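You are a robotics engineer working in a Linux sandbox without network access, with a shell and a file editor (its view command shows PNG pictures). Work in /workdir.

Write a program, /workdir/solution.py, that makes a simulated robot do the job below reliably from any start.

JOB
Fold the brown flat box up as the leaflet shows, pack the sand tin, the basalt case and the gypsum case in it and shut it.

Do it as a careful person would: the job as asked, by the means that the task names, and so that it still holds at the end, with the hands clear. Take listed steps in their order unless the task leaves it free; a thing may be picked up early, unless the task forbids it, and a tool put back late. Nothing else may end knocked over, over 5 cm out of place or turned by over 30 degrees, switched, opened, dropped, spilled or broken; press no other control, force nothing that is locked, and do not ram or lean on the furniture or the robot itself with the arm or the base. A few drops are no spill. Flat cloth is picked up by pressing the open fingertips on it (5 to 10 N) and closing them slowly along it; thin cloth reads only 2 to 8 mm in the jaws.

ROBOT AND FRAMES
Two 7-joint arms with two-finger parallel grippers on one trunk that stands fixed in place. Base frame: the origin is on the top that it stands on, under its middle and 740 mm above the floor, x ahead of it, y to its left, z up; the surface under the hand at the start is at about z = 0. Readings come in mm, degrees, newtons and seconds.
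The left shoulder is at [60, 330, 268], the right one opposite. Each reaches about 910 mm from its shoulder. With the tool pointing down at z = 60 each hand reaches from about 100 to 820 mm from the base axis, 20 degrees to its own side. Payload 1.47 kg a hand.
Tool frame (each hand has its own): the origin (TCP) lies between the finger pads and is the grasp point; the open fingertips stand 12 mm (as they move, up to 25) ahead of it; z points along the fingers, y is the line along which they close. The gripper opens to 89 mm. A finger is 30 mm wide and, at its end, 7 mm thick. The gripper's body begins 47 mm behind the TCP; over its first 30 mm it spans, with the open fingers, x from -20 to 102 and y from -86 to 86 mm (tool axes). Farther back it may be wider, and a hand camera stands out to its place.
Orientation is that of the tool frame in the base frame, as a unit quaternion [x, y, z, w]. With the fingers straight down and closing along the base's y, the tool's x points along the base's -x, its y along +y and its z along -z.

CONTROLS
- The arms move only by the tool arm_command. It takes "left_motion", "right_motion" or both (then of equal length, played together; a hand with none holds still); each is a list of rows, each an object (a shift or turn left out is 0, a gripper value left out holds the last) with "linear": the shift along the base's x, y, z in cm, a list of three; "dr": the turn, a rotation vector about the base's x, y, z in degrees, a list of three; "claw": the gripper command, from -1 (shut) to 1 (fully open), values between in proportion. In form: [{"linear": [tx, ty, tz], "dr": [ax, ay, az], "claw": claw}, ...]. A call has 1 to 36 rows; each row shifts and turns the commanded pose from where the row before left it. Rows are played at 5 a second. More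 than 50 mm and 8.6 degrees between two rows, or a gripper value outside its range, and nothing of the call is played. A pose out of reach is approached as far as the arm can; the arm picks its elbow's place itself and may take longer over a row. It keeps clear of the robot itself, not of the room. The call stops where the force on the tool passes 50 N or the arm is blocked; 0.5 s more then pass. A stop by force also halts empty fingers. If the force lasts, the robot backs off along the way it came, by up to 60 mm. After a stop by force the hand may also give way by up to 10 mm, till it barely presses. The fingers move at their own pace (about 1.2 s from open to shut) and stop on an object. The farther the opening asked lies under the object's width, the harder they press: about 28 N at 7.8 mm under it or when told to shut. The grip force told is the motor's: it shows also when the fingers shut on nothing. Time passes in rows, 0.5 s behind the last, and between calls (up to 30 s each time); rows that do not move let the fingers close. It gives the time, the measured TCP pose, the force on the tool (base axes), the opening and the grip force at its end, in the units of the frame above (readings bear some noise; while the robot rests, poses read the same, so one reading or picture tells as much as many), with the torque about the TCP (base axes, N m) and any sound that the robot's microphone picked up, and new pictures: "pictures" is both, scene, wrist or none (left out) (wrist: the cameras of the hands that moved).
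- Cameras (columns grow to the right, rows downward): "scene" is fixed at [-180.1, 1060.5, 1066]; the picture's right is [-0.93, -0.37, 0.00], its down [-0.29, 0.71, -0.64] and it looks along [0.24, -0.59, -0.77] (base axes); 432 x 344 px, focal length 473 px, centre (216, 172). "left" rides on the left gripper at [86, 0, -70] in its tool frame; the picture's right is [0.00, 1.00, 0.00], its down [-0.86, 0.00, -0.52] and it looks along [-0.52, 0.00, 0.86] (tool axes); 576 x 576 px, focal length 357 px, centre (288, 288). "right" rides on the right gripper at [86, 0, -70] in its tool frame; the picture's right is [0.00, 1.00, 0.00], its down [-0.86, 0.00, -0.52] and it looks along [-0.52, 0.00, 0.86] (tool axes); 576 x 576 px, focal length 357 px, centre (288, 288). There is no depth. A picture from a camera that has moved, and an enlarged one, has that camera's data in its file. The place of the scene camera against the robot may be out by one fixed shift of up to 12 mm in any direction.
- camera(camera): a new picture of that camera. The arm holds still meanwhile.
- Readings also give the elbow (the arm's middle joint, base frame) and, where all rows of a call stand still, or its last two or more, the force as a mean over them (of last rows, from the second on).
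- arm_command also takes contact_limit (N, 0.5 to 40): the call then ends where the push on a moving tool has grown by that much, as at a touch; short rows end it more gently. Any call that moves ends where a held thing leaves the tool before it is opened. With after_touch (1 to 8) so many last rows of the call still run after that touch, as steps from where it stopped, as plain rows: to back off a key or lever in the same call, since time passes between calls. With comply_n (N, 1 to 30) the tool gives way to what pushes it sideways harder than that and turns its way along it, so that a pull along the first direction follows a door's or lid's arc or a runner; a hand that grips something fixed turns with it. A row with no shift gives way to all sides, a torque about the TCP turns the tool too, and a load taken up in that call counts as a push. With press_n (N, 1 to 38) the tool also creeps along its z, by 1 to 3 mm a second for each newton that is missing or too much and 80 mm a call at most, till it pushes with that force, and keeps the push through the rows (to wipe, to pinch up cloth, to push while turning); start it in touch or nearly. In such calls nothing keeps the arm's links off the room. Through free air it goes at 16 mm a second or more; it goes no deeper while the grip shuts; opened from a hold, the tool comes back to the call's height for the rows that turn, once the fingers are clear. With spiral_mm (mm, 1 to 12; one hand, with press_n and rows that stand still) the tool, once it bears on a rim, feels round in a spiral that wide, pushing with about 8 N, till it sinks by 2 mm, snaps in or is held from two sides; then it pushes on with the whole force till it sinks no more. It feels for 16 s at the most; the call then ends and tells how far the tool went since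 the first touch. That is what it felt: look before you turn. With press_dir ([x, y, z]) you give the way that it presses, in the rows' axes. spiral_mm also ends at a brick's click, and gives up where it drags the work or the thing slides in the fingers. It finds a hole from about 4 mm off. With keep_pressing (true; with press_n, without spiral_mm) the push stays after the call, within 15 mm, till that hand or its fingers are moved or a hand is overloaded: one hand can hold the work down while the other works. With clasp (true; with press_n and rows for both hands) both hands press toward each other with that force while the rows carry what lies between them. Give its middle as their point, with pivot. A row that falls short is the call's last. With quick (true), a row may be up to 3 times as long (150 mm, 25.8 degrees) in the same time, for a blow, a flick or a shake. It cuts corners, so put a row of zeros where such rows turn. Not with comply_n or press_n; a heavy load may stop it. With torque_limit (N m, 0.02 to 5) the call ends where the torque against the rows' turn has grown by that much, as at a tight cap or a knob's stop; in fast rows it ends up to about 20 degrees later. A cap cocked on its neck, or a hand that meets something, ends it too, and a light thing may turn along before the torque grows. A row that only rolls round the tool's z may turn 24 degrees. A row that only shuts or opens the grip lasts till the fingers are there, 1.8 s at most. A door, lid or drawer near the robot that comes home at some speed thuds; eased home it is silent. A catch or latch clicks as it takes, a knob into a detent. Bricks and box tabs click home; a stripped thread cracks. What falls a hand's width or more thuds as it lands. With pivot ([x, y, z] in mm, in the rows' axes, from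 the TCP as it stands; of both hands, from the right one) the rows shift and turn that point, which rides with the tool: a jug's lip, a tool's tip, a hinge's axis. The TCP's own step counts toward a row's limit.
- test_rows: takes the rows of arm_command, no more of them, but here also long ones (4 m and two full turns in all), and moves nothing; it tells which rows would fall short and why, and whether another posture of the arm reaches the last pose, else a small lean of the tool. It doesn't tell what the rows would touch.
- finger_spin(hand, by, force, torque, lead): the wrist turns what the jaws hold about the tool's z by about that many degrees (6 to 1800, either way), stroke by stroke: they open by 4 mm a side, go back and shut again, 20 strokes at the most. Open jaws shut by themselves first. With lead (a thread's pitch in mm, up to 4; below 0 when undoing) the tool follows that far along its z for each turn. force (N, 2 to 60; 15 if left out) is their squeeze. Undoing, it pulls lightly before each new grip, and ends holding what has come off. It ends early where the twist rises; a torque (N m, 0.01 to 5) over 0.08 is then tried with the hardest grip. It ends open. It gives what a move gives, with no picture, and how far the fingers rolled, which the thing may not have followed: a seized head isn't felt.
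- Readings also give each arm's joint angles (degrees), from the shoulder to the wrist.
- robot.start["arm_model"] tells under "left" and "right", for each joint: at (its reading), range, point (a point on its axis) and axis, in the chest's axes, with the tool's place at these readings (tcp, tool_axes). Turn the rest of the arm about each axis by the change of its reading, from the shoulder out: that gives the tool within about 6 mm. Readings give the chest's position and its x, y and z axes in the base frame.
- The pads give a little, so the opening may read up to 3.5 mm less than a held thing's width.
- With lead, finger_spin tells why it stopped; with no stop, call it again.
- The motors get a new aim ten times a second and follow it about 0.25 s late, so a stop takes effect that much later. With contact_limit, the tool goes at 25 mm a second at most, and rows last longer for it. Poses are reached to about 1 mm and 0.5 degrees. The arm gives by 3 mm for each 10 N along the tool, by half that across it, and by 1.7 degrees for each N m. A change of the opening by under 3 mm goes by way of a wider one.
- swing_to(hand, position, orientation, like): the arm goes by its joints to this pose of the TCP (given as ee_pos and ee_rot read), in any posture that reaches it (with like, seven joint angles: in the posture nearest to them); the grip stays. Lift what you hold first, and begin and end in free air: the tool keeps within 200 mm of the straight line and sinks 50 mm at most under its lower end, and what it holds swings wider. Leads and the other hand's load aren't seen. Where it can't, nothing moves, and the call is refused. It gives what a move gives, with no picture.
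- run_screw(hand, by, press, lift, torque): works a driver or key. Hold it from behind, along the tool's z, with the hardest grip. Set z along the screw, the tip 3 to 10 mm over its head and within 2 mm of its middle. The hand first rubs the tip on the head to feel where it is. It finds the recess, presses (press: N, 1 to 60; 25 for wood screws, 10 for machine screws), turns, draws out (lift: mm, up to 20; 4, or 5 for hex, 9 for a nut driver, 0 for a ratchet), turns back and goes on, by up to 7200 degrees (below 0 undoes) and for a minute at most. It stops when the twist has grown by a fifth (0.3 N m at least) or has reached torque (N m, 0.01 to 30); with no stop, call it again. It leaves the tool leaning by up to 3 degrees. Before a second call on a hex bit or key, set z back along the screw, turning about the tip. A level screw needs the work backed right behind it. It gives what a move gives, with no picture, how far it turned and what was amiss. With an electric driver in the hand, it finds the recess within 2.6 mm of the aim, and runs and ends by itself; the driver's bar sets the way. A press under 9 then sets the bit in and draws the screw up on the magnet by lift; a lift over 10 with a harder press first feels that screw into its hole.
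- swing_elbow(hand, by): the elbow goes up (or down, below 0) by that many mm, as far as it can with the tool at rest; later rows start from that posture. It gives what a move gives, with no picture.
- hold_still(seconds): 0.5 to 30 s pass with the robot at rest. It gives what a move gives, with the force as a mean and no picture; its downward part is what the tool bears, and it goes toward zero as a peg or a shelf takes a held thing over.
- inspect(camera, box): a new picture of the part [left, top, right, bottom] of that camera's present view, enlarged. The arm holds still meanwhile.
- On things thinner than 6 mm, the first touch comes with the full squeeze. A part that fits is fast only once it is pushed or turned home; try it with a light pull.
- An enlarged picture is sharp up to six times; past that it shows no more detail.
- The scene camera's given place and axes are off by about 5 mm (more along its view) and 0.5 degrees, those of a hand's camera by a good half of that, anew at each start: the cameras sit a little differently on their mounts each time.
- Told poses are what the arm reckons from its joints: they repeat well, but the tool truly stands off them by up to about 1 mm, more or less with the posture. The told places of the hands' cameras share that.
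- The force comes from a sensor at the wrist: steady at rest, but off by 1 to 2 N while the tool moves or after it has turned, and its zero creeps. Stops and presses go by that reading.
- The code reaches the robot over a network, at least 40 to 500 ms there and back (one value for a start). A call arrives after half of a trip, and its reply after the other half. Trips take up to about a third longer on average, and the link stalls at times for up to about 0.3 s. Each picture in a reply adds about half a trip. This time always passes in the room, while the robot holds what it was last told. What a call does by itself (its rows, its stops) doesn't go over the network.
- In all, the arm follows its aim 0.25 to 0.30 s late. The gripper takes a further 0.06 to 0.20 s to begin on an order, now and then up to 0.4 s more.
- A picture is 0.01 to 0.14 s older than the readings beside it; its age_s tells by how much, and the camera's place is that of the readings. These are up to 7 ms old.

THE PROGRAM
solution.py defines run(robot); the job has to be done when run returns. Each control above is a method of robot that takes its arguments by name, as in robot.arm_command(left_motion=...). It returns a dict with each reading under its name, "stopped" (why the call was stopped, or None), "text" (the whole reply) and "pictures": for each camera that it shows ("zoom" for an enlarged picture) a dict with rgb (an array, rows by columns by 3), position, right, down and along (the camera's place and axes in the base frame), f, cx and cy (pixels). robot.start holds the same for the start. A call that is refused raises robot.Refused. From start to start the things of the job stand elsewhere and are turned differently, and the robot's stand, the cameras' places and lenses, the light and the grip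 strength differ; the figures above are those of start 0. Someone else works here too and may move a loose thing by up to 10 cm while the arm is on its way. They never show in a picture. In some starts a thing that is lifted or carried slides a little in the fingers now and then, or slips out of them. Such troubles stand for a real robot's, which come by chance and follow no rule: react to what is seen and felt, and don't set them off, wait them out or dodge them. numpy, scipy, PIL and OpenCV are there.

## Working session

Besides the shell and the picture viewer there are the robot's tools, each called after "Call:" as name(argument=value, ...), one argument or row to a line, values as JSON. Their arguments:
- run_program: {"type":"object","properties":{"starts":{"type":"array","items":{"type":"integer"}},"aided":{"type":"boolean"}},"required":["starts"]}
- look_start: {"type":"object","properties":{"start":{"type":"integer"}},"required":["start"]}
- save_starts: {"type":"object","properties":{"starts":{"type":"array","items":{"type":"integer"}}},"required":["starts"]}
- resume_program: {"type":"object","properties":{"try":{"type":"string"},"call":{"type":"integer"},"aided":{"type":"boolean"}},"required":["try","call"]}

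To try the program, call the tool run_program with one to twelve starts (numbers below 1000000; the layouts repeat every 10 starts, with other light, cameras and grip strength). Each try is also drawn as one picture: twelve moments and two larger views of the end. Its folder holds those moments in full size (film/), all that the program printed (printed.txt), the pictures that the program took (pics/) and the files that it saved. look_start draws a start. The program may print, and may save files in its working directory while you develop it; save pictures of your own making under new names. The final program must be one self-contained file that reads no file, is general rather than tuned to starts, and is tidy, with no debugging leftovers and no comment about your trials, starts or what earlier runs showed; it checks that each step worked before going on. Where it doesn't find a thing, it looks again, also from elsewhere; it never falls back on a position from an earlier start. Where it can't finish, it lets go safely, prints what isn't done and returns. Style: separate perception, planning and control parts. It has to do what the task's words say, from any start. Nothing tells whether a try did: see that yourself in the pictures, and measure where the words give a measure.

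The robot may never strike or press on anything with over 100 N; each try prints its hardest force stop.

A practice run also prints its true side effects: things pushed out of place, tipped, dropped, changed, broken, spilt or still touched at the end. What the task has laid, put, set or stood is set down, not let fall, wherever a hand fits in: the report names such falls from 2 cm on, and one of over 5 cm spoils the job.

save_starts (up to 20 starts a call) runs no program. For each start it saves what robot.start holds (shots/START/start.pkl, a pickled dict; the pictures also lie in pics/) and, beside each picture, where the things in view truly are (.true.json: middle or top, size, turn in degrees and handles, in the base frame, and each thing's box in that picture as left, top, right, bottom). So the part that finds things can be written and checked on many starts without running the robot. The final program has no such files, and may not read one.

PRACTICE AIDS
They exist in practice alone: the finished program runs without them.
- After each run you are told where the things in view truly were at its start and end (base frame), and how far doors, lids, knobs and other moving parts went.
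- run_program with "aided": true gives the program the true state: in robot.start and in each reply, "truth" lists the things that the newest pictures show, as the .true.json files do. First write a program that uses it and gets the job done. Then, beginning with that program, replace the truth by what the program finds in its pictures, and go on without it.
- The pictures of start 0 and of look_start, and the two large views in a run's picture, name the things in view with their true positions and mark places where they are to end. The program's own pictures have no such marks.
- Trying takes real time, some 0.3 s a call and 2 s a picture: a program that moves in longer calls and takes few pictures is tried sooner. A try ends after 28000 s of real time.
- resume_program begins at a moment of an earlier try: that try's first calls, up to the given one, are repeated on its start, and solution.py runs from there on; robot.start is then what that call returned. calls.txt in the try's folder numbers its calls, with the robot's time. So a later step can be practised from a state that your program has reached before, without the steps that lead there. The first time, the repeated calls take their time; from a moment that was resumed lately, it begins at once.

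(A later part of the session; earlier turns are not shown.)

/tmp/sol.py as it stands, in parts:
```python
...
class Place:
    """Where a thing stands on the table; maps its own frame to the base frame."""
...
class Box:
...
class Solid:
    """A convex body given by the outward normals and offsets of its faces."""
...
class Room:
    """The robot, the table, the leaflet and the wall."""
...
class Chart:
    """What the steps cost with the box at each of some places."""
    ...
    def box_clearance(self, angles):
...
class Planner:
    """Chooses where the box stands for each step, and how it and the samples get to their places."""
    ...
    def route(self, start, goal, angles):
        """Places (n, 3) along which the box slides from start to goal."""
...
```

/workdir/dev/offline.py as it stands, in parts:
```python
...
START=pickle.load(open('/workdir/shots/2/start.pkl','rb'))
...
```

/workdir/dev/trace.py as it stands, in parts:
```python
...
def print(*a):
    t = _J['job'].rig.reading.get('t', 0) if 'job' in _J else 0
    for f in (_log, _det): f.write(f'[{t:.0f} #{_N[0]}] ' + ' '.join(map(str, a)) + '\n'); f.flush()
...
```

View /workdir/runs/054_start122/film.png

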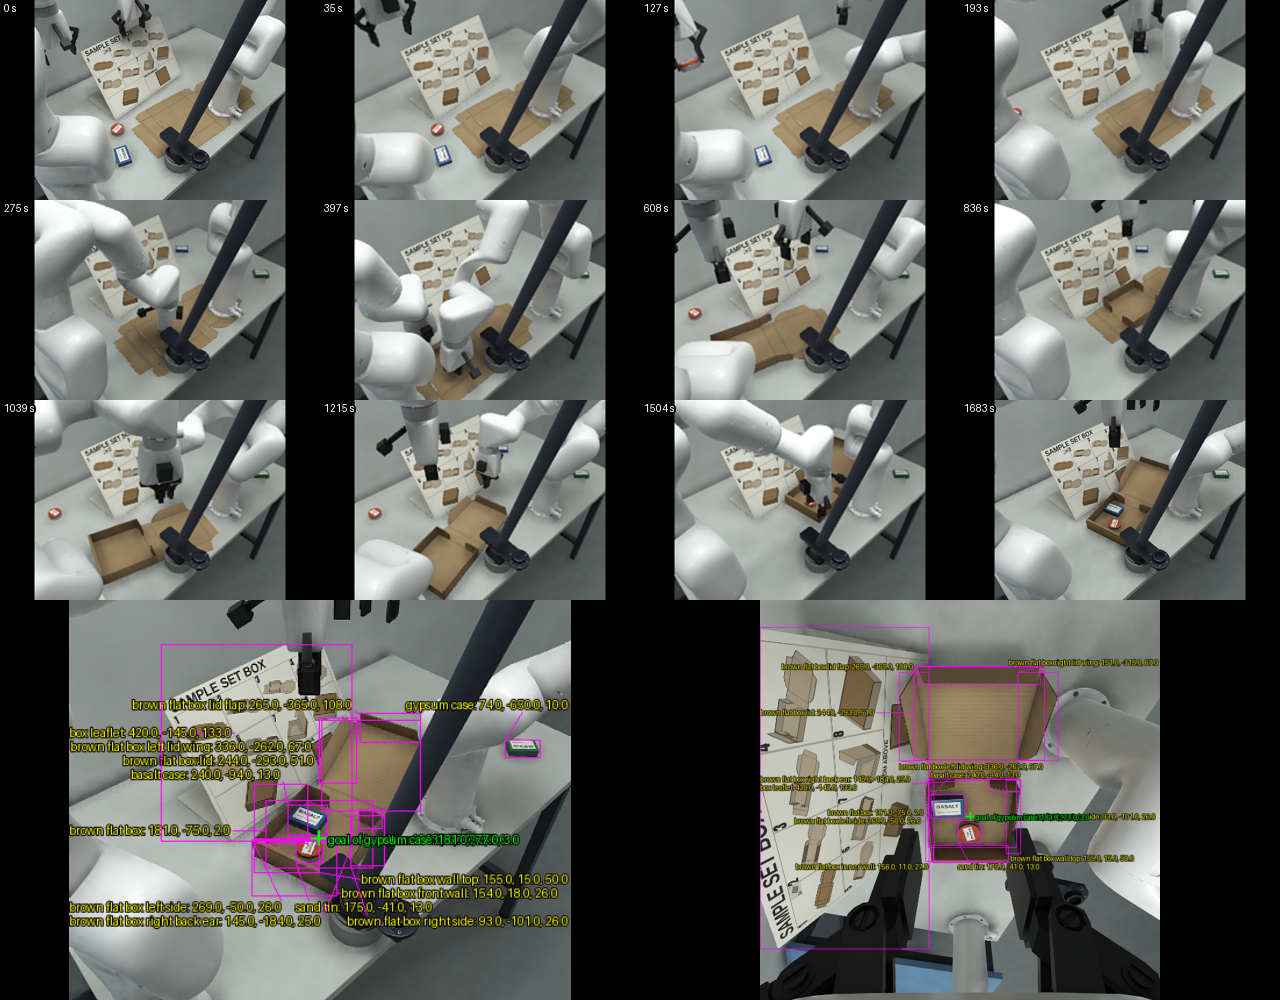

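```bash
cd /workdir && grep -E "#(70[3-9]|71[0-8])[] ]" runs/054_start122/detail.txt | cut -c1-200 | grep -v NOTE; grep -E "CARRY|DRAG|look" runs/054_start122/log.txt | cut -d' ' -f2-7 | sed 's/agree.*//' | tr '\n' ' '; cd dev; python3 - <<'EOF'
from offline import *
st=[x for x in map(json.loads,open('../runs/054_start122/state.jsonl')) if x['call']<=702][-1]
R=Room(START); R.solids=[Solid(*map(np.array,s)) for s in st['solids']]; R.table=Solid(*map(np.array,st['table'])); P=Planner(R,180); b=Box(Place(*st['place']),st['angles'])
r=P.route(b.place,Place(180,50,172),b.angles); print(np.c_[r,Chart(R,r).box_clearance(b.angles)][::3].tolist().__repr__()[:0], np.c_[r,Chart(R,r).box_clearance(b.angles)][::3].round().tolist())
EOF
```

```text
   1555 #703 l [221.1,-157.4,355.9] F[0,0,0] g32.5 q[70,9,2,81,0,90,125]
   1557 #704 swing l [288,166,400] q[50,-21,-18,108,6,111,53]
   1561 #705 swing l [214,-118,105] q[67,11,4,126,-1,44,-99]
   1562 #706 swing r [302,-470,400] q[-30,-36,0,120,0,96,58]
   1563 #707 l [214.6,-118.0,80.3] F[-1,0,0] g32.5 q[67,10,4,126,-1,43,-99] | r [302.7,-469.6,388.2] F[-1,-1,0] g88.8 q[-30,-36,0,120,0,96,58]
[1563 #708] CARRY l [0,-93] -> [180,50,172]
   1566 #709 l [-0.9,-93.0,18.3] F[0,0,0] g32.5 q[67,18,4,128,-3,34,-98]
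   1568 #710 l [-0.9,-93.0,18.2] F[0,0,0] g9.5 q[67,18,4,128,-3,34,-98]
   1574 #711 l [-20.0,-353.8,18.6] F[-1,-1,0] g12.9 q[58,-25,-5,177,-5,28,-129]
   1575 #712 l [-0.5,-93.5,18.5] F[0,0,0] g23.5 q[58,-25,-5,177,-5,28,-130]
   1577 #713 l [-0.7,-93.7,80.9] F[0,0,0] g23.5 q[59,-42,-5,173,-5,48,-130]
   1583 #714 swing l [187,102,380] q[64,-41,-2,127,-1,94,129]
   1586 #715 swing r [176,-156,380] q[52,-50,2,131,2,99,122]
   1588 #716 l [187.1,101.6,367.8] F[0,-1,0] g88.8 q[64,-40,-2,126,-1,94,129] | r [176.4,-155.6,367.8] F[-1,-1,0] g88.8 q[52,-50,2,131,2,99,122]
[1588 #718] look [194,48,180] agree 0.97 err [-0.6,-1.3,0.1] BW=-1(4) L=17(9) LW=62(60)
#78] look [127,-156,176]  #98] look [127,-156,176]  #118] look [127,-156,176]  #124] DRAG l [0,40] -> [120,56,176] #134] look [124,-1,177]  #139] DRAG l [0,80] -> [120,150,177] #149] look [121,131,178]  #177] look [119,131,179]  #182] CARRY r [-92,-50] -> [216,125,164] #192] look [217,124,164]  #222] look [218,124,164]  #227] CARRY l [-92,-50] -> [204,175,164] #237] look [204,175,164]  #257] look [204,175,164]  #277] look [204,174,165]  #283] CARRY r [92,50] -> [185,94,169] #293] look [186,94,169]  #298] CARRY l [-92,50] -> [168,25,172] #308] look [169,26,172]  #329] look [169,27,172]  #334] CARRY l [-92,50] -> [204,-175,180] #344] look [206,-175,180]  #366] look [205,-176,180]  #371] CARRY l [-92,50] -> [168,-75,172] #381] look [169,-76,172]  #417] look [169,-77,172]  #422] CARRY r [0,-93] -> [156,125,164] #432] look [156,126,164]  #460] look [158,125,163]  #465] CARRY r [-92,0] -> [120,150,196] #476] look [121,150,196]  #504] look [127,153,195]  #534] look [126,155,195]  #540] CARRY r [-92,-50] -> [205,-179,189] #551] look [206,-178,189]  #557] CARRY l [0,-93] -> [216,-225,188] #568] look [218,-223,189]  #598] look [228,-210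,189]  #617] look [228,-210,189]  #681] look [228,-210,189]  #702] look [228,-210,189]  #708] CARRY l [0,-93] -> [180,50,172] #718] look [194,48,180]  #722] CARRY l [0,-93] -> [180,-75,196] #732] look [179,-76,197]  #743] look [180,-76,196]  #754] look [179,-76,197]  #765] look [179,-75,197]  #776] look [181,-75,196]   [[228.0, -210.0, 189.0, 2.0], [222.0, -176.0, 187.0, 7.0], [215.0, -142.0, 184.0, 3.0], [209.0, -108.0, 182.0, -9.0], [203.0, -74.0, 180.0, -8.0], [197.0, -40.0, 178.0, -4.0], [190.0, -7.0, 176.0, 6.0], [184.0, 27.0, 173.0, 12.0]]
```

```bash
cd /workdir && ls && wc -l src/*.py && cat src/20_box.py
```

```text
dev
dump.py
pics
runs
shots
solution.py
src
src_052
start0
util.py
   145 src/10_geometry.py
   126 src/15_robot.py
   142 src/20_box.py
   362 src/30_perception.py
   251 src/40_steps.py
   409 src/45_planner.py
   408 src/50_control.py
   264 src/60_job.py
  2107 total
# ======================================================================
# Models: the box and the samples
# ======================================================================
# Box frame: the origin lies under the middle of the bottom, v points to the lid, u across.

CARD = 3.0
WALL_HEIGHT = 51.0


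@dataclass(frozen=True)
class Panel:
    parent: str
    hinge: tuple      # a point (u, v) of the crease on the flat blank
    out: tuple        # the way from the crease to the free edge
    width: float      # from the crease to the free edge
    outline: tuple


def both_sides(*half):
    return half + tuple((-u, v) for u, v in reversed(half))


def blank():
    """The panels of the blank, each after the one that it hangs on."""
    panels = {
        "bottom": Panel(None, (0, 0), (0, 1), 0, both_sides((91.5, -96.4), (91.5, 96.5))),
        "front wall": Panel("bottom", (0, -96.4), (0, -1), 47.6, both_sides((92, -96.4), (92, -144))),
        "wall top": Panel("front wall", (0, -144), (0, -1), 7, both_sides((88, -144), (87.7, -151))),
        "inner wall": Panel("wall top", (0, -151), (0, -1), 44, both_sides(
            (87.7, -151), (85.2, -195), (67, -195), (66, -198), (34, -198), (33, -195))),
        "back wall": Panel("bottom", (0, 96.5), (0, 1), 48.5, both_sides((91.5, 96.5), (91.5, 145))),
        "lid": Panel("back wall", (0, 145), (0, 1), 183.5, both_sides((87.5, 145), (87.5, 328.5))),
        "flap": Panel("lid", (0, 328.5), (0, 1), 39, both_sides((82.5, 328.5), (71.2, 367.5))),
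    }
    for side, s in (("left", -1), ("right", 1)):
        def outline(*points):
            return tuple((s * u, v) for u, v in points)
        panels[f"{side} side"] = Panel("bottom", (s * 91.5, 0), (s, 0), 48, outline(
            (91.5, -94), (138.5, -94), (138.5, 95), (91.5, 95)))
        panels[f"{side} front ear"] = Panel(f"{side} side", (s * 91.5, -92.5), (0, -1), 59.5, outline(
            (94, -92.5), (136.3, -92.5), (136.3, -132), (126.2, -152), (94, -152)))
        panels[f"{side} back ear"] = Panel(f"{side} side", (s * 91.5, 94), (0, 1), 55, outline(
            (94, 94), (136.4, 94), (136.4, 129), (126.7, 149), (94, 149)))
        panels[f"{side} wing"] = Panel("lid", (s * 87.5, 0), (s, 0), 38.8, outline(
            (87.5, 151.3), (94.5, 153), (102.2, 157.5), (110, 166), (118, 178), (126.3, 194),
            (126.3, 307), (87.5, 322)))
    return panels


PANELS = blank()
FLAT = dict.fromkeys(PANELS, 0.0)
OUTLINES = {name: np.array([(u, v, CARD / 2) for u, v in panel.outline]) for name, panel in PANELS.items()}


def panel_frames(angles):
    """For each panel, the turn and shift that take it from the flat blank to these crease angles."""
    frames = {None: (np.eye(3), np.zeros(3))}
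    for name, panel in PANELS.items():
        axes, shift = frames[panel.parent]
        hinge = vec(*panel.hinge, CARD / 2)
        folded = axes @ turn(vec(panel.out[1], -panel.out[0]) * angles[name])
        frames[name] = folded, shift + axes @ hinge - folded @ hinge
    return frames


def folded(points_by_panel, angles):
    frames = panel_frames(angles)
    return np.concatenate([points @ frames[name][0].T + frames[name][1] for name, points in points_by_panel.items()])


def along_outline(outline, spacing):
    """Points along a closed outline, clear of its corners, and the outline's direction at each."""
    points, directions = [], []
    for a, b in zip(outline, np.roll(outline, -1, 0)):
        count = int(norm(b - a) / spacing)
        points += [a + (b - a) * (k + 0.5) / count for k in range(count)]
        directions += [(b - a) / norm(b - a)] * count
    return np.reshape(points, (-1, 3)), np.reshape(directions, (-1, 3))


def covering(outline, spacing=25):
    """Points all over a panel."""
    low, high = outline.min(0), outline.max(0)
    inner = grid(*(np.arange(low[k] + spacing, high[k] - spacing / 2, spacing) for k in (0, 1)), [CARD / 2])
    return np.concatenate([outline, along_outline(outline, spacing)[0], inner])


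EDGE_SAMPLES = {name: along_outline(outline, 7) for name, outline in OUTLINES.items()}
SURFACE = {name: covering(outline) for name, outline in OUTLINES.items()}


def front_locked(angles):
    return angles["front wall"] > 82 and angles["inner wall"] > 80


def wings_tucked(angles):
    return angles["back wall"] > 72 and angles["lid"] > 50 and min(angles["left wing"], angles["right wing"]) > 78


def loose_creases(angles):
    """The creases that may have crept, each with the angle by which it is uncertain."""
    locked = ("front wall", "wall top", "inner wall") if front_locked(angles) else ()
    locked += ("left wing", "right wing", "flap") if wings_tucked(angles) else ()
    return {name: 3.0 for name, angle in angles.items() if angle != 0 and name not in locked and "ear" not in name}


@dataclass(frozen=True)
class Box:
    place: Place
    angles: dict

    def bent(self, changes):
        return Box(self.place, {**self.angles, **changes})

    def surface(self):
        return self.place.point(folded(SURFACE, self.angles))

    def frames(self):
        axes, origin = self.place.axes, self.place.origin
        return {name: (axes @ a, axes @ b + origin) for name, (a, b) in panel_frames(self.angles).items()}


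@dataclass(frozen=True, eq=False)
class Sample:
    hues: tuple           # the range of its colour's hue
    corners: np.ndarray   # of its coloured part
    grips: tuple          # (heading of the hand against it, width between the fingers)
    symmetry: int         # the turn after which it looks the same
    slot: tuple           # where it goes in the box


SAMPLE_HEIGHT = 20.0
CASE_CORNERS = grid([-35, -12, 12, 35], [-24, 0, 24], [2, SAMPLE_HEIGHT])
CASE_GRIPS = ((0, 48), (180, 48), (90, 70), (-90, 70))
TIN_RIM = np.array([(26.5 * cos(a), 26.5 * sin(a), z) for a in range(0, 360, 15) for z in (14, SAMPLE_HEIGHT)])
SAMPLES = {
    "sand tin": Sample((-15, 20), TIN_RIM, tuple((a, 53) for a in range(0, 360, 30)), 15, (0, -36)),
    "basalt case": Sample((200, 245), CASE_CORNERS, CASE_GRIPS, 180, (40, 38)),
    "gypsum case": Sample((105, 170), CASE_CORNERS, CASE_GRIPS, 180, (-40, 38)),
}
```

```bash
cd /workdir && cat src/30_perception.py
```

```text
# ======================================================================
# Perception
# ======================================================================

CARD_WARMTH = 0.10     # (red - blue) over the sum of the colours, above which a pixel is card
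LEAFLET_SIZE = (420.0, 200.0, 270.0)
TABLE_DEPTH = 695.0


class View:
    """A picture of a hand camera: its geometry, and what each pixel shows."""

    def __init__(self, picture, hand, gap, screens, mount):
        self.hand, self.focal = hand, picture["f"]
        self.centre = np.array([picture["cx"], picture["cy"]]) - 0.5
        self.told = (np.array(picture["position"], float),
                     np.stack([picture["right"], picture["down"], picture["along"]], 1))
        self.remount(mount)
        rgb = np.asarray(picture["rgb"], np.float32)
        self.shape = rgb.shape[:2]
        self.clear = ~self.screened(screens, gap)
        value = rgb.mean(2)
        neutral = self.clear & (np.ptp(rgb, axis=2) < 0.2 * value)
        neutral = neutral if neutral.sum() > 2000 else np.ones_like(neutral)
        white = np.median(rgb[neutral & (value >= np.percentile(value[neutral], 70))], 0)
        self.rgb = rgb / np.clip(white, 0.9 * white.mean(), 1.1 * white.mean())
        self.warmth = self.rgb[..., 0] - self.rgb[..., 2]
        smooth = cv2.GaussianBlur(self.rgb, (0, 0), 0.8)
        self.hue, self.saturation, self.value = cv2.split(cv2.cvtColor(smooth, cv2.COLOR_RGB2HSV))
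        self.card = ((smooth[..., 0] - smooth[..., 2] > CARD_WARMTH * smooth.sum(2) + 0.01)
                     & (self.hue > 17) & (self.hue < 55))
        self.evidence = (self.clear * np.where(self.card, 1.0, -1.0 * (self.value > 0.25))).astype(np.float32)

    def remount(self, mount):
        """Corrects the told camera by a shift and a turn in its own axes."""
        self.position = self.told[0] + self.told[1] @ mount[:3]
        self.axes = self.told[1] @ turn(mount[3:])

    def screened(self, balls, gap):
        """The pixels that the robot's body or this hand's own fingers may cover."""
        rows, columns = self.shape
        pixels = grid(np.arange(2, rows, 4), np.arange(2, columns, 4))[:, ::-1]
        to_balls = balls[:, :3] - self.position
        along = self.rays(pixels) @ to_balls.T
        hit = ((along > 0) & ((to_balls ** 2).sum(1) - along ** 2 < balls[:, 3] ** 2)).any(1)
        across, below = abs(pixels[:, 0] - self.centre[0]) / self.focal, (pixels[:, 1] - self.centre[1]) / self.focal
        depth = 97 + 0.86 * tip_reach(gap)
        past_tips = below - (24 - 0.52 * tip_reach(gap)) / depth + 0.03
        inner = gap / 2 / depth
        hit |= (past_tips > 0) & (across > 0.8 * inner - 0.03) & (across < inner + 0.12 + 0.9 * past_tips)
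        hit |= below > 0.72
        return cv2.resize(hit.reshape(rows // 4, -1).astype(np.uint8), (columns, rows)) > 0

    def project(self, points):
        local = (points - self.position) @ self.axes
        return self.centre + self.focal * local[..., :2] / np.maximum(local[..., 2:], 5.0)

    def rays(self, pixels):
        local = np.concatenate([(pixels - self.centre) / self.focal, np.ones_like(pixels[..., :1])], -1)
        return (local / norm(local)[..., None]) @ self.axes.T

    def on_level(self, pixels, z):
        rays = self.rays(pixels)
        return self.position + rays * (z - self.position[2]) / np.minimum(rays[..., 2:], -1e-3)

    def read(self, image, pixels):
        """The image's values at the nearest pixels, zero outside it."""
        column, row = np.rint(pixels[..., 0]).astype(int), np.rint(pixels[..., 1]).astype(int)
        inside = (column >= 0) & (column < self.shape[1]) & (row >= 0) & (row < self.shape[0])
        return image[row * inside, column * inside] * inside


# ---------------------------------------------------------------- the box

def silhouette(view, box):
    mask, frames = np.zeros(view.shape, np.uint8), box.frames()
    for name, outline in OUTLINES.items():
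        axes, shift = frames[name]
        for face in (-CARD / 2, 0, CARD / 2):
            corners = view.project((outline + face * UP) @ axes.T + shift)
            cv2.fillPoly(mask, [np.rint(corners * 8).astype(np.int32)], 1, shift=3)
    return mask


def likeness(views, box):
    """Pixels of card less pixels of other things within the box's silhouettes."""
    return sum(float(view.evidence[silhouette(view, box) > 0].sum()) for view in views)


def search_place(views, angles, places):
    """Of these places, the one where a box with these angles covers the most card."""
    points = folded(SURFACE, angles)[::2]
    blurred = [cv2.GaussianBlur(view.evidence, (0, 0), 3) for view in views]
    scores = [sum(view.read(image, view.project(placed(part, points))).sum(1) for view, image in zip(views, blurred))
              for part in np.array_split(places, len(places) // 500 + 1)]
    return Place(*places[np.argmax(np.concatenate(scores))])


def search_angles(views, box, choices):
    """The box with the best of these choices of crease angles."""
    return max((box.bent(choice) for choice in choices), key=lambda candidate: likeness(views, candidate))


def card_middle(views):
    """The middle of the largest patch of card on the table, or None."""
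    xs, ys = np.arange(-500, 900, 8), np.arange(-900, 900, 8)
    cells = grid(xs, ys, [CARD])
    votes = sum(view.read(view.evidence, view.project(cells)) for view in views).reshape(len(xs), -1)
    patches = cv2.morphologyEx((votes > 0).astype(np.uint8), cv2.MORPH_OPEN, np.ones((7, 7)))
    count, labels = cv2.connectedComponents(patches)
    if count < 2:
        return None
    best = max(range(1, count), key=lambda label: votes[labels == label].sum())
    return cells[labels.ravel() == best].mean(0)


class Contour:
    """Points on the box's silhouette in one view, matched with the edge of the card that is seen there."""

    def __init__(self, view, box, reach):
        self.view = view
        names = np.concatenate([[name] * len(points) for name, (points, _) in EDGE_SAMPLES.items()] * 2)
        flat, along = (np.concatenate([sample[k] for sample in EDGE_SAMPLES.values()] * 2) for k in (0, 1))
        self.panels = np.array([list(PANELS).index(name) for name in names])
        middle = self.project(box, flat)
        tangents = self.project(box, flat + along) - middle
        normals = tangents[:, ::-1] * [1, -1] / np.maximum(norm(tangents), 1e-6)[:, None]
        normals[len(normals) // 2:] *= -1
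        outer_face = np.sign(((self.project(box, flat + UP) - middle) * normals).sum(1))
        flat = flat + np.outer(outer_face, UP) * CARD / 2
        pixels = self.project(box, flat)
        mask = silhouette(view, box)
        keep = norm(tangents) > 0.2
        for offset in (1.8, 3.5, 6):
            keep &= view.read(mask, pixels + offset * normals) == 0
            keep &= view.read(view.clear, pixels + offset * normals) & view.read(view.clear, pixels - offset * normals)
        self.expected = self.panels[keep]
        offsets, found = self.edges(pixels[keep], normals[keep], reach)
        keep = np.flatnonzero(keep)[found]
        self.panels, self.flat, self.normals = self.panels[keep], flat[keep], normals[keep]
        self.seen = pixels[keep] + offsets[found, None] * self.normals

    def project(self, box, flat):
        frames = box.frames()
        axes, shifts = (np.array([frames[name][k] for name in PANELS])[self.panels] for k in (0, 1))
        return self.view.project(np.einsum("nij,nj->ni", axes, flat) + shifts)

    def edges(self, pixels, normals, reach):
        """Along each normal, how far out the card ends, and whether it does so within reach."""
        steps = np.arange(-reach - 4, reach + 4.1, 0.5)
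        lines = pixels[:, None] + steps[:, None] * normals[:, None]
        card = self.view.read(self.view.card, lines).astype(float)
        sums = np.cumsum(card, 1)
        drop = (2 * sums[:, 8:-8] - sums[:, 2:-14] - sums[:, 14:-2]) / 6
        best = np.argmax(drop - 0.01 * abs(steps[8:-8]), 1)
        rows = np.arange(len(pixels))
        near = lines[rows[:, None], best[:, None] + np.arange(1, 16)]
        warmth = map_coordinates(self.view.warmth, [near[..., 1], near[..., 0]], order=1, mode="nearest")
        inner, outer = warmth[:, :3].mean(1, keepdims=True), warmth[:, -3:].mean(1, keepdims=True)
        share = np.clip((warmth[:, 3:-3] - outer) / np.maximum(inner - outer, 1e-3), -0.1, 1.1)
        return steps[best + 4] - 0.25 + share.sum(1) / 2, drop[rows, best] > 0.6

    def misses(self, box):
        return ((self.project(box, self.flat) - self.seen) * self.normals).sum(1)


def fit_box(views, box, slack=None, mounts=None):
    """Refines the box's place, the angles named in slack and, if given, the cameras' mounts."""
    slack, hands = slack or {}, list(mounts or ())
    spread = np.concatenate([[20, 20, 5], list(slack.values())] + [[3, 3, 3, 0.4, 0.4, 0.4]] * len(hands))
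    prior = np.concatenate([box.place.array, [box.angles[name] for name in slack], np.zeros(6 * len(hands))])

    def apply(values):
        for hand, mount in zip(hands, values[3 + len(slack):].reshape(-1, 6)):
            mounts[hand] = mount
        for view in views if hands else ():
            view.remount(mounts[view.hand])
        return Box(Place(*values[:3]), {**box.angles, **dict(zip(slack, values[3:]))})

    def residuals(change):
        trial = apply(prior + change * spread)
        return np.concatenate([contour.misses(trial) for contour in contours] + [change])

    change = np.zeros_like(prior)
    for reach in (14, 8, 4, 3):
        contours = [Contour(view, apply(prior + change * spread), reach) for view in views]
        change = least_squares(residuals, change, loss="cauchy", f_scale=reach / 4, max_nfev=12).x
    return apply(prior + change * spread)


def agreement(views, box, within=2.5):
    """The share of the box's silhouette that is seen within so many mm of where it should be."""
    expected = matched = 0
    for view in views:
        pixels = max(2.0, within * view.focal / view.position[2])
        contour = Contour(view, box, np.ceil(pixels) + 1)
        expected += len(contour.expected)
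        matched += (abs(contour.misses(box)) < pixels).sum()
    return (matched + 5) / (expected + 5)


def places_around(place, reach, slant):
    shifts = np.linspace(-reach, reach, 17)
    return place.array + grid(shifts, shifts, np.linspace(-slant, slant, 9))


def find_box(views, angles):
    """The box with these angles, wherever it is."""
    middle = card_middle(views)
    if middle is None:
        raise Setback("no card is seen")
    centre, boxes = folded(SURFACE, angles).mean(0), []
    for yaw in range(0, 360, 60):
        place = Place(*(middle - Place(0, 0, yaw).point(centre))[:2], yaw)
        for reach, slant in ((100, 28), (20, 6)):
            place = search_place(views, angles, places_around(place, reach, slant))
        boxes.append(Box(place, angles))
    boxes = sorted(boxes, key=lambda box: likeness(views, box))[-3:]
    return max((fit_box(views, box) for box in boxes), key=lambda box: agreement(views, box))


def track_box(views, box, outcomes):
    """The box at or near its last place, with its angles as they are or as in one of the outcomes."""
    best = 0, box
    for reach, slant in ((0, 0), (50, 8), (150, 36)):
        place = search_place(views, box.angles, places_around(box.place, reach, slant)) if reach else box.place
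        found = search_angles(views, fit_box(views, Box(place, box.angles)), [{}] + outcomes)
        found = fit_box(views, found, loose_creases(found.angles))
        best = max(best, (agreement(views, found), found), key=lambda scored: scored[0])
        if best[0] > 0.9:
            break
    return best[1]


# ------------------------------------------------------------ the samples

def coloured_patches(view, hues):
    """Outlines of patches of these hues, and whether each has a white label; glare may pale the colour."""
    tinted = ((view.hue - hues[0]) % 360 < hues[1] - hues[0]) & (view.value > 0.1) & view.clear
    for saturation in (0.22, 0.13, 0.08):
        coloured = cv2.dilate((tinted & (view.saturation > saturation)).astype(np.uint8), np.ones((3, 3)))
        for outline in cv2.findContours(coloured, cv2.RETR_EXTERNAL, cv2.CHAIN_APPROX_SIMPLE)[0]:
            hull = cv2.convexHull(outline)
            if cv2.contourArea(hull) > 250:
                inside = cv2.fillConvexPoly(np.zeros(view.shape, np.uint8), hull, 1) > 0
                yield hull[:, 0], np.mean((view.saturation[inside] < 0.2) & (view.value[inside] > 0.4)) > 0.08


def sample_sightings(view, sample, level):
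    """Places of the things of this sample's colour and shape, each with how badly it fits."""
    ways = np.stack([cos(np.arange(0, 360, 10)), sin(np.arange(0, 360, 10))])
    for hull, labelled in coloured_patches(view, sample.hues):
        extent = (hull @ ways).max(0) - 1
        middle = view.on_level((hull.min(0) + hull.max(0)) / 2, level + 15)
        scale = norm(middle - view.position) / view.focal

        def misses(values):
            corners = Place(*values).point(sample.corners) + level * UP
            return ((view.project(corners) @ ways).max(0) - extent) * scale

        if scale < 3 and 800 < cv2.contourArea(hull) * scale ** 2 < 15000:
            fit = min((least_squares(misses, [*middle[:2], yaw], max_nfev=15) for yaw in range(1, sample.symmetry, 60)),
                      key=lambda result: result.cost)
            yield float(np.sqrt(np.mean(fit.fun ** 2))) + scale + 2 * (not labelled), Place(*fit.x)


def find_sample(views, sample, table, level=0.0, worst=5.0):
    sightings = [(badness, place) for view in views for badness, place in sample_sightings(view, sample, level)
                 if badness < worst and table.distance(place.origin) < 20]
    return min(sightings, key=lambda sighting: sighting[0])[1] if sightings else None


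# ------------------------------------------------------- the surroundings

@dataclass(frozen=True, eq=False)
class Solid:
    """A convex body given by the outward normals and offsets of its faces."""
    normals: np.ndarray
    offsets: np.ndarray

    def distance(self, points):
        return (points @ self.normals.T - self.offsets).max(-1)


def raised_points(views):
    """Points above the table, triangulated from features that two views share."""
    sift, features, points = cv2.SIFT_create(nfeatures=900), [], [np.zeros((0, 3))]
    for view in views:
        grey = np.clip(view.rgb.mean(2) * 200, 0, 255).astype(np.uint8)
        spots, looks = sift.detectAndCompute(grey, view.clear.astype(np.uint8))
        if len(spots) > 10:
            features.append((view.position, view.rays(np.array([spot.pt for spot in spots])), looks))
    for (from_a, rays_a, looks_a), (from_b, rays_b, looks_b) in itertools.combinations(features, 2):
        unlike = distances(looks_a, looks_b)
        nearest = np.partition(unlike, 1, axis=1)
        good = nearest[:, 0] < 0.75 * nearest[:, 1]
        a, b = rays_a[good], rays_b[unlike.argmin(1)[good]]
        overlap, base = (a * b).sum(1), from_b - from_a
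        parallax = np.maximum(1 - overlap ** 2, 1e-9)
        on_a = from_a + a * ((a @ base - overlap * (b @ base)) / parallax)[:, None]
        on_b = from_b + b * ((overlap * (a @ base) - b @ base) / parallax)[:, None]
        points.append(((on_a + on_b) / 2)[(norm(on_a - on_b) < 2.5) & (parallax > 0.015)])
    points = np.concatenate(points)
    return points[(points[:, 2] > 26) & (points[:, 2] < LEAFLET_SIZE[2]) & (norm(points[:, :2]) < 950)]


def find_leaflet(views):
    """The wedge that the standing leaflet takes up, or None."""
    points = raised_points(views)
    if len(points) < 25:
        return None
    a, b, c = points[np.random.default_rng(0).integers(len(points), size=(3, 400))]
    normals = np.cross(b - a, c - a)
    normals /= np.maximum(norm(normals), 1e-9)[:, None]
    near = abs(points @ normals.T - (a * normals).sum(1)) < 4
    face = points[near[:, np.argmax(near.sum(0) * (abs(abs(normals[:, 2]) - 0.45) < 0.3))]]
    if len(face) < 20:
        return None
    middle = face.mean(0)
    normal = np.linalg.svd(face - middle, full_matrices=False)[2][2]
    normal *= np.sign(normal[2])
    front = normal * [1, 1, 0] / norm(normal[:2])
    along = np.cross(UP, front)
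    first, last = np.percentile(face @ along, [0.5, 99.5])
    width, depth, height = LEAFLET_SIZE
    foot = middle @ normal / norm(normal[:2])
    return Solid(np.array([normal, -front, along, -along, UP]), np.array(
        [middle @ normal, depth - foot, max(last, first + width), max(-first, width - last), height]))


def find_table(views, leaflet):
    """The table top around the robot, and the wall behind the leaflet."""
    ticks = np.arange(-900, 900, 5.0)
    cells = grid(ticks, ticks, [0])
    votes, looks = np.zeros(len(cells)), np.zeros(len(cells))
    for view in views:
        pixels = view.project(cells)
        seen = view.read(view.clear, pixels)
        for share in (0.05, 0.2, 0.35, 0.5) if leaflet else ():
            seen &= leaflet.distance(cells + share * (view.position - cells)) > 0
        top = view.card | ((view.value > 0.76) & (view.saturation < 0.15))
        votes += seen * np.where(view.read(top, pixels), 1, -1)
        looks += seen
    score = np.where(looks > 0, votes / np.maximum(looks, 1), -0.1).reshape(len(ticks), -1)
    origin, best = len(ticks) // 2, None
    for yaw in np.arange(-12, 12.1, 0.5):
        turned = cv2.warpAffine(score, cv2.getRotationMatrix2D((origin, origin), -yaw, 1), score.shape, borderValue=-1)
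        spans = [slice(origin - 10, origin + 30), slice(origin - 60, origin + 60)]
        for axis in (0, 1, 0, 1):
            sums = np.cumsum(turned[:, spans[1]].sum(1) if axis == 0 else turned[spans[0]].sum(0))
            spans[axis] = slice(np.argmin(sums[:origin]) + 1, origin + np.argmax(sums[origin:]) + 1)
        if best is None or turned[tuple(spans)].sum() > best[0]:
            best = turned[tuple(spans)].sum(), yaw, spans
    _, yaw, (rows, columns) = best
    x, y = Place(0, 0, yaw).axes.T[:2]
    ways = np.array([x, -x, y, -y])
    edges = np.array([ticks[rows.stop - 1], -ticks[rows.start], ticks[columns.stop - 1], -ticks[columns.start]])
    back = np.argmin(ways[:2] @ leaflet.normals[0]) if leaflet else np.argmax(edges[:2])
    edges[back] = TABLE_DEPTH - edges[1 - back]   # a pale wall hides that edge
    return Solid(ways, edges), Solid(-ways[[back]], -edges[[back]] - 10)
```

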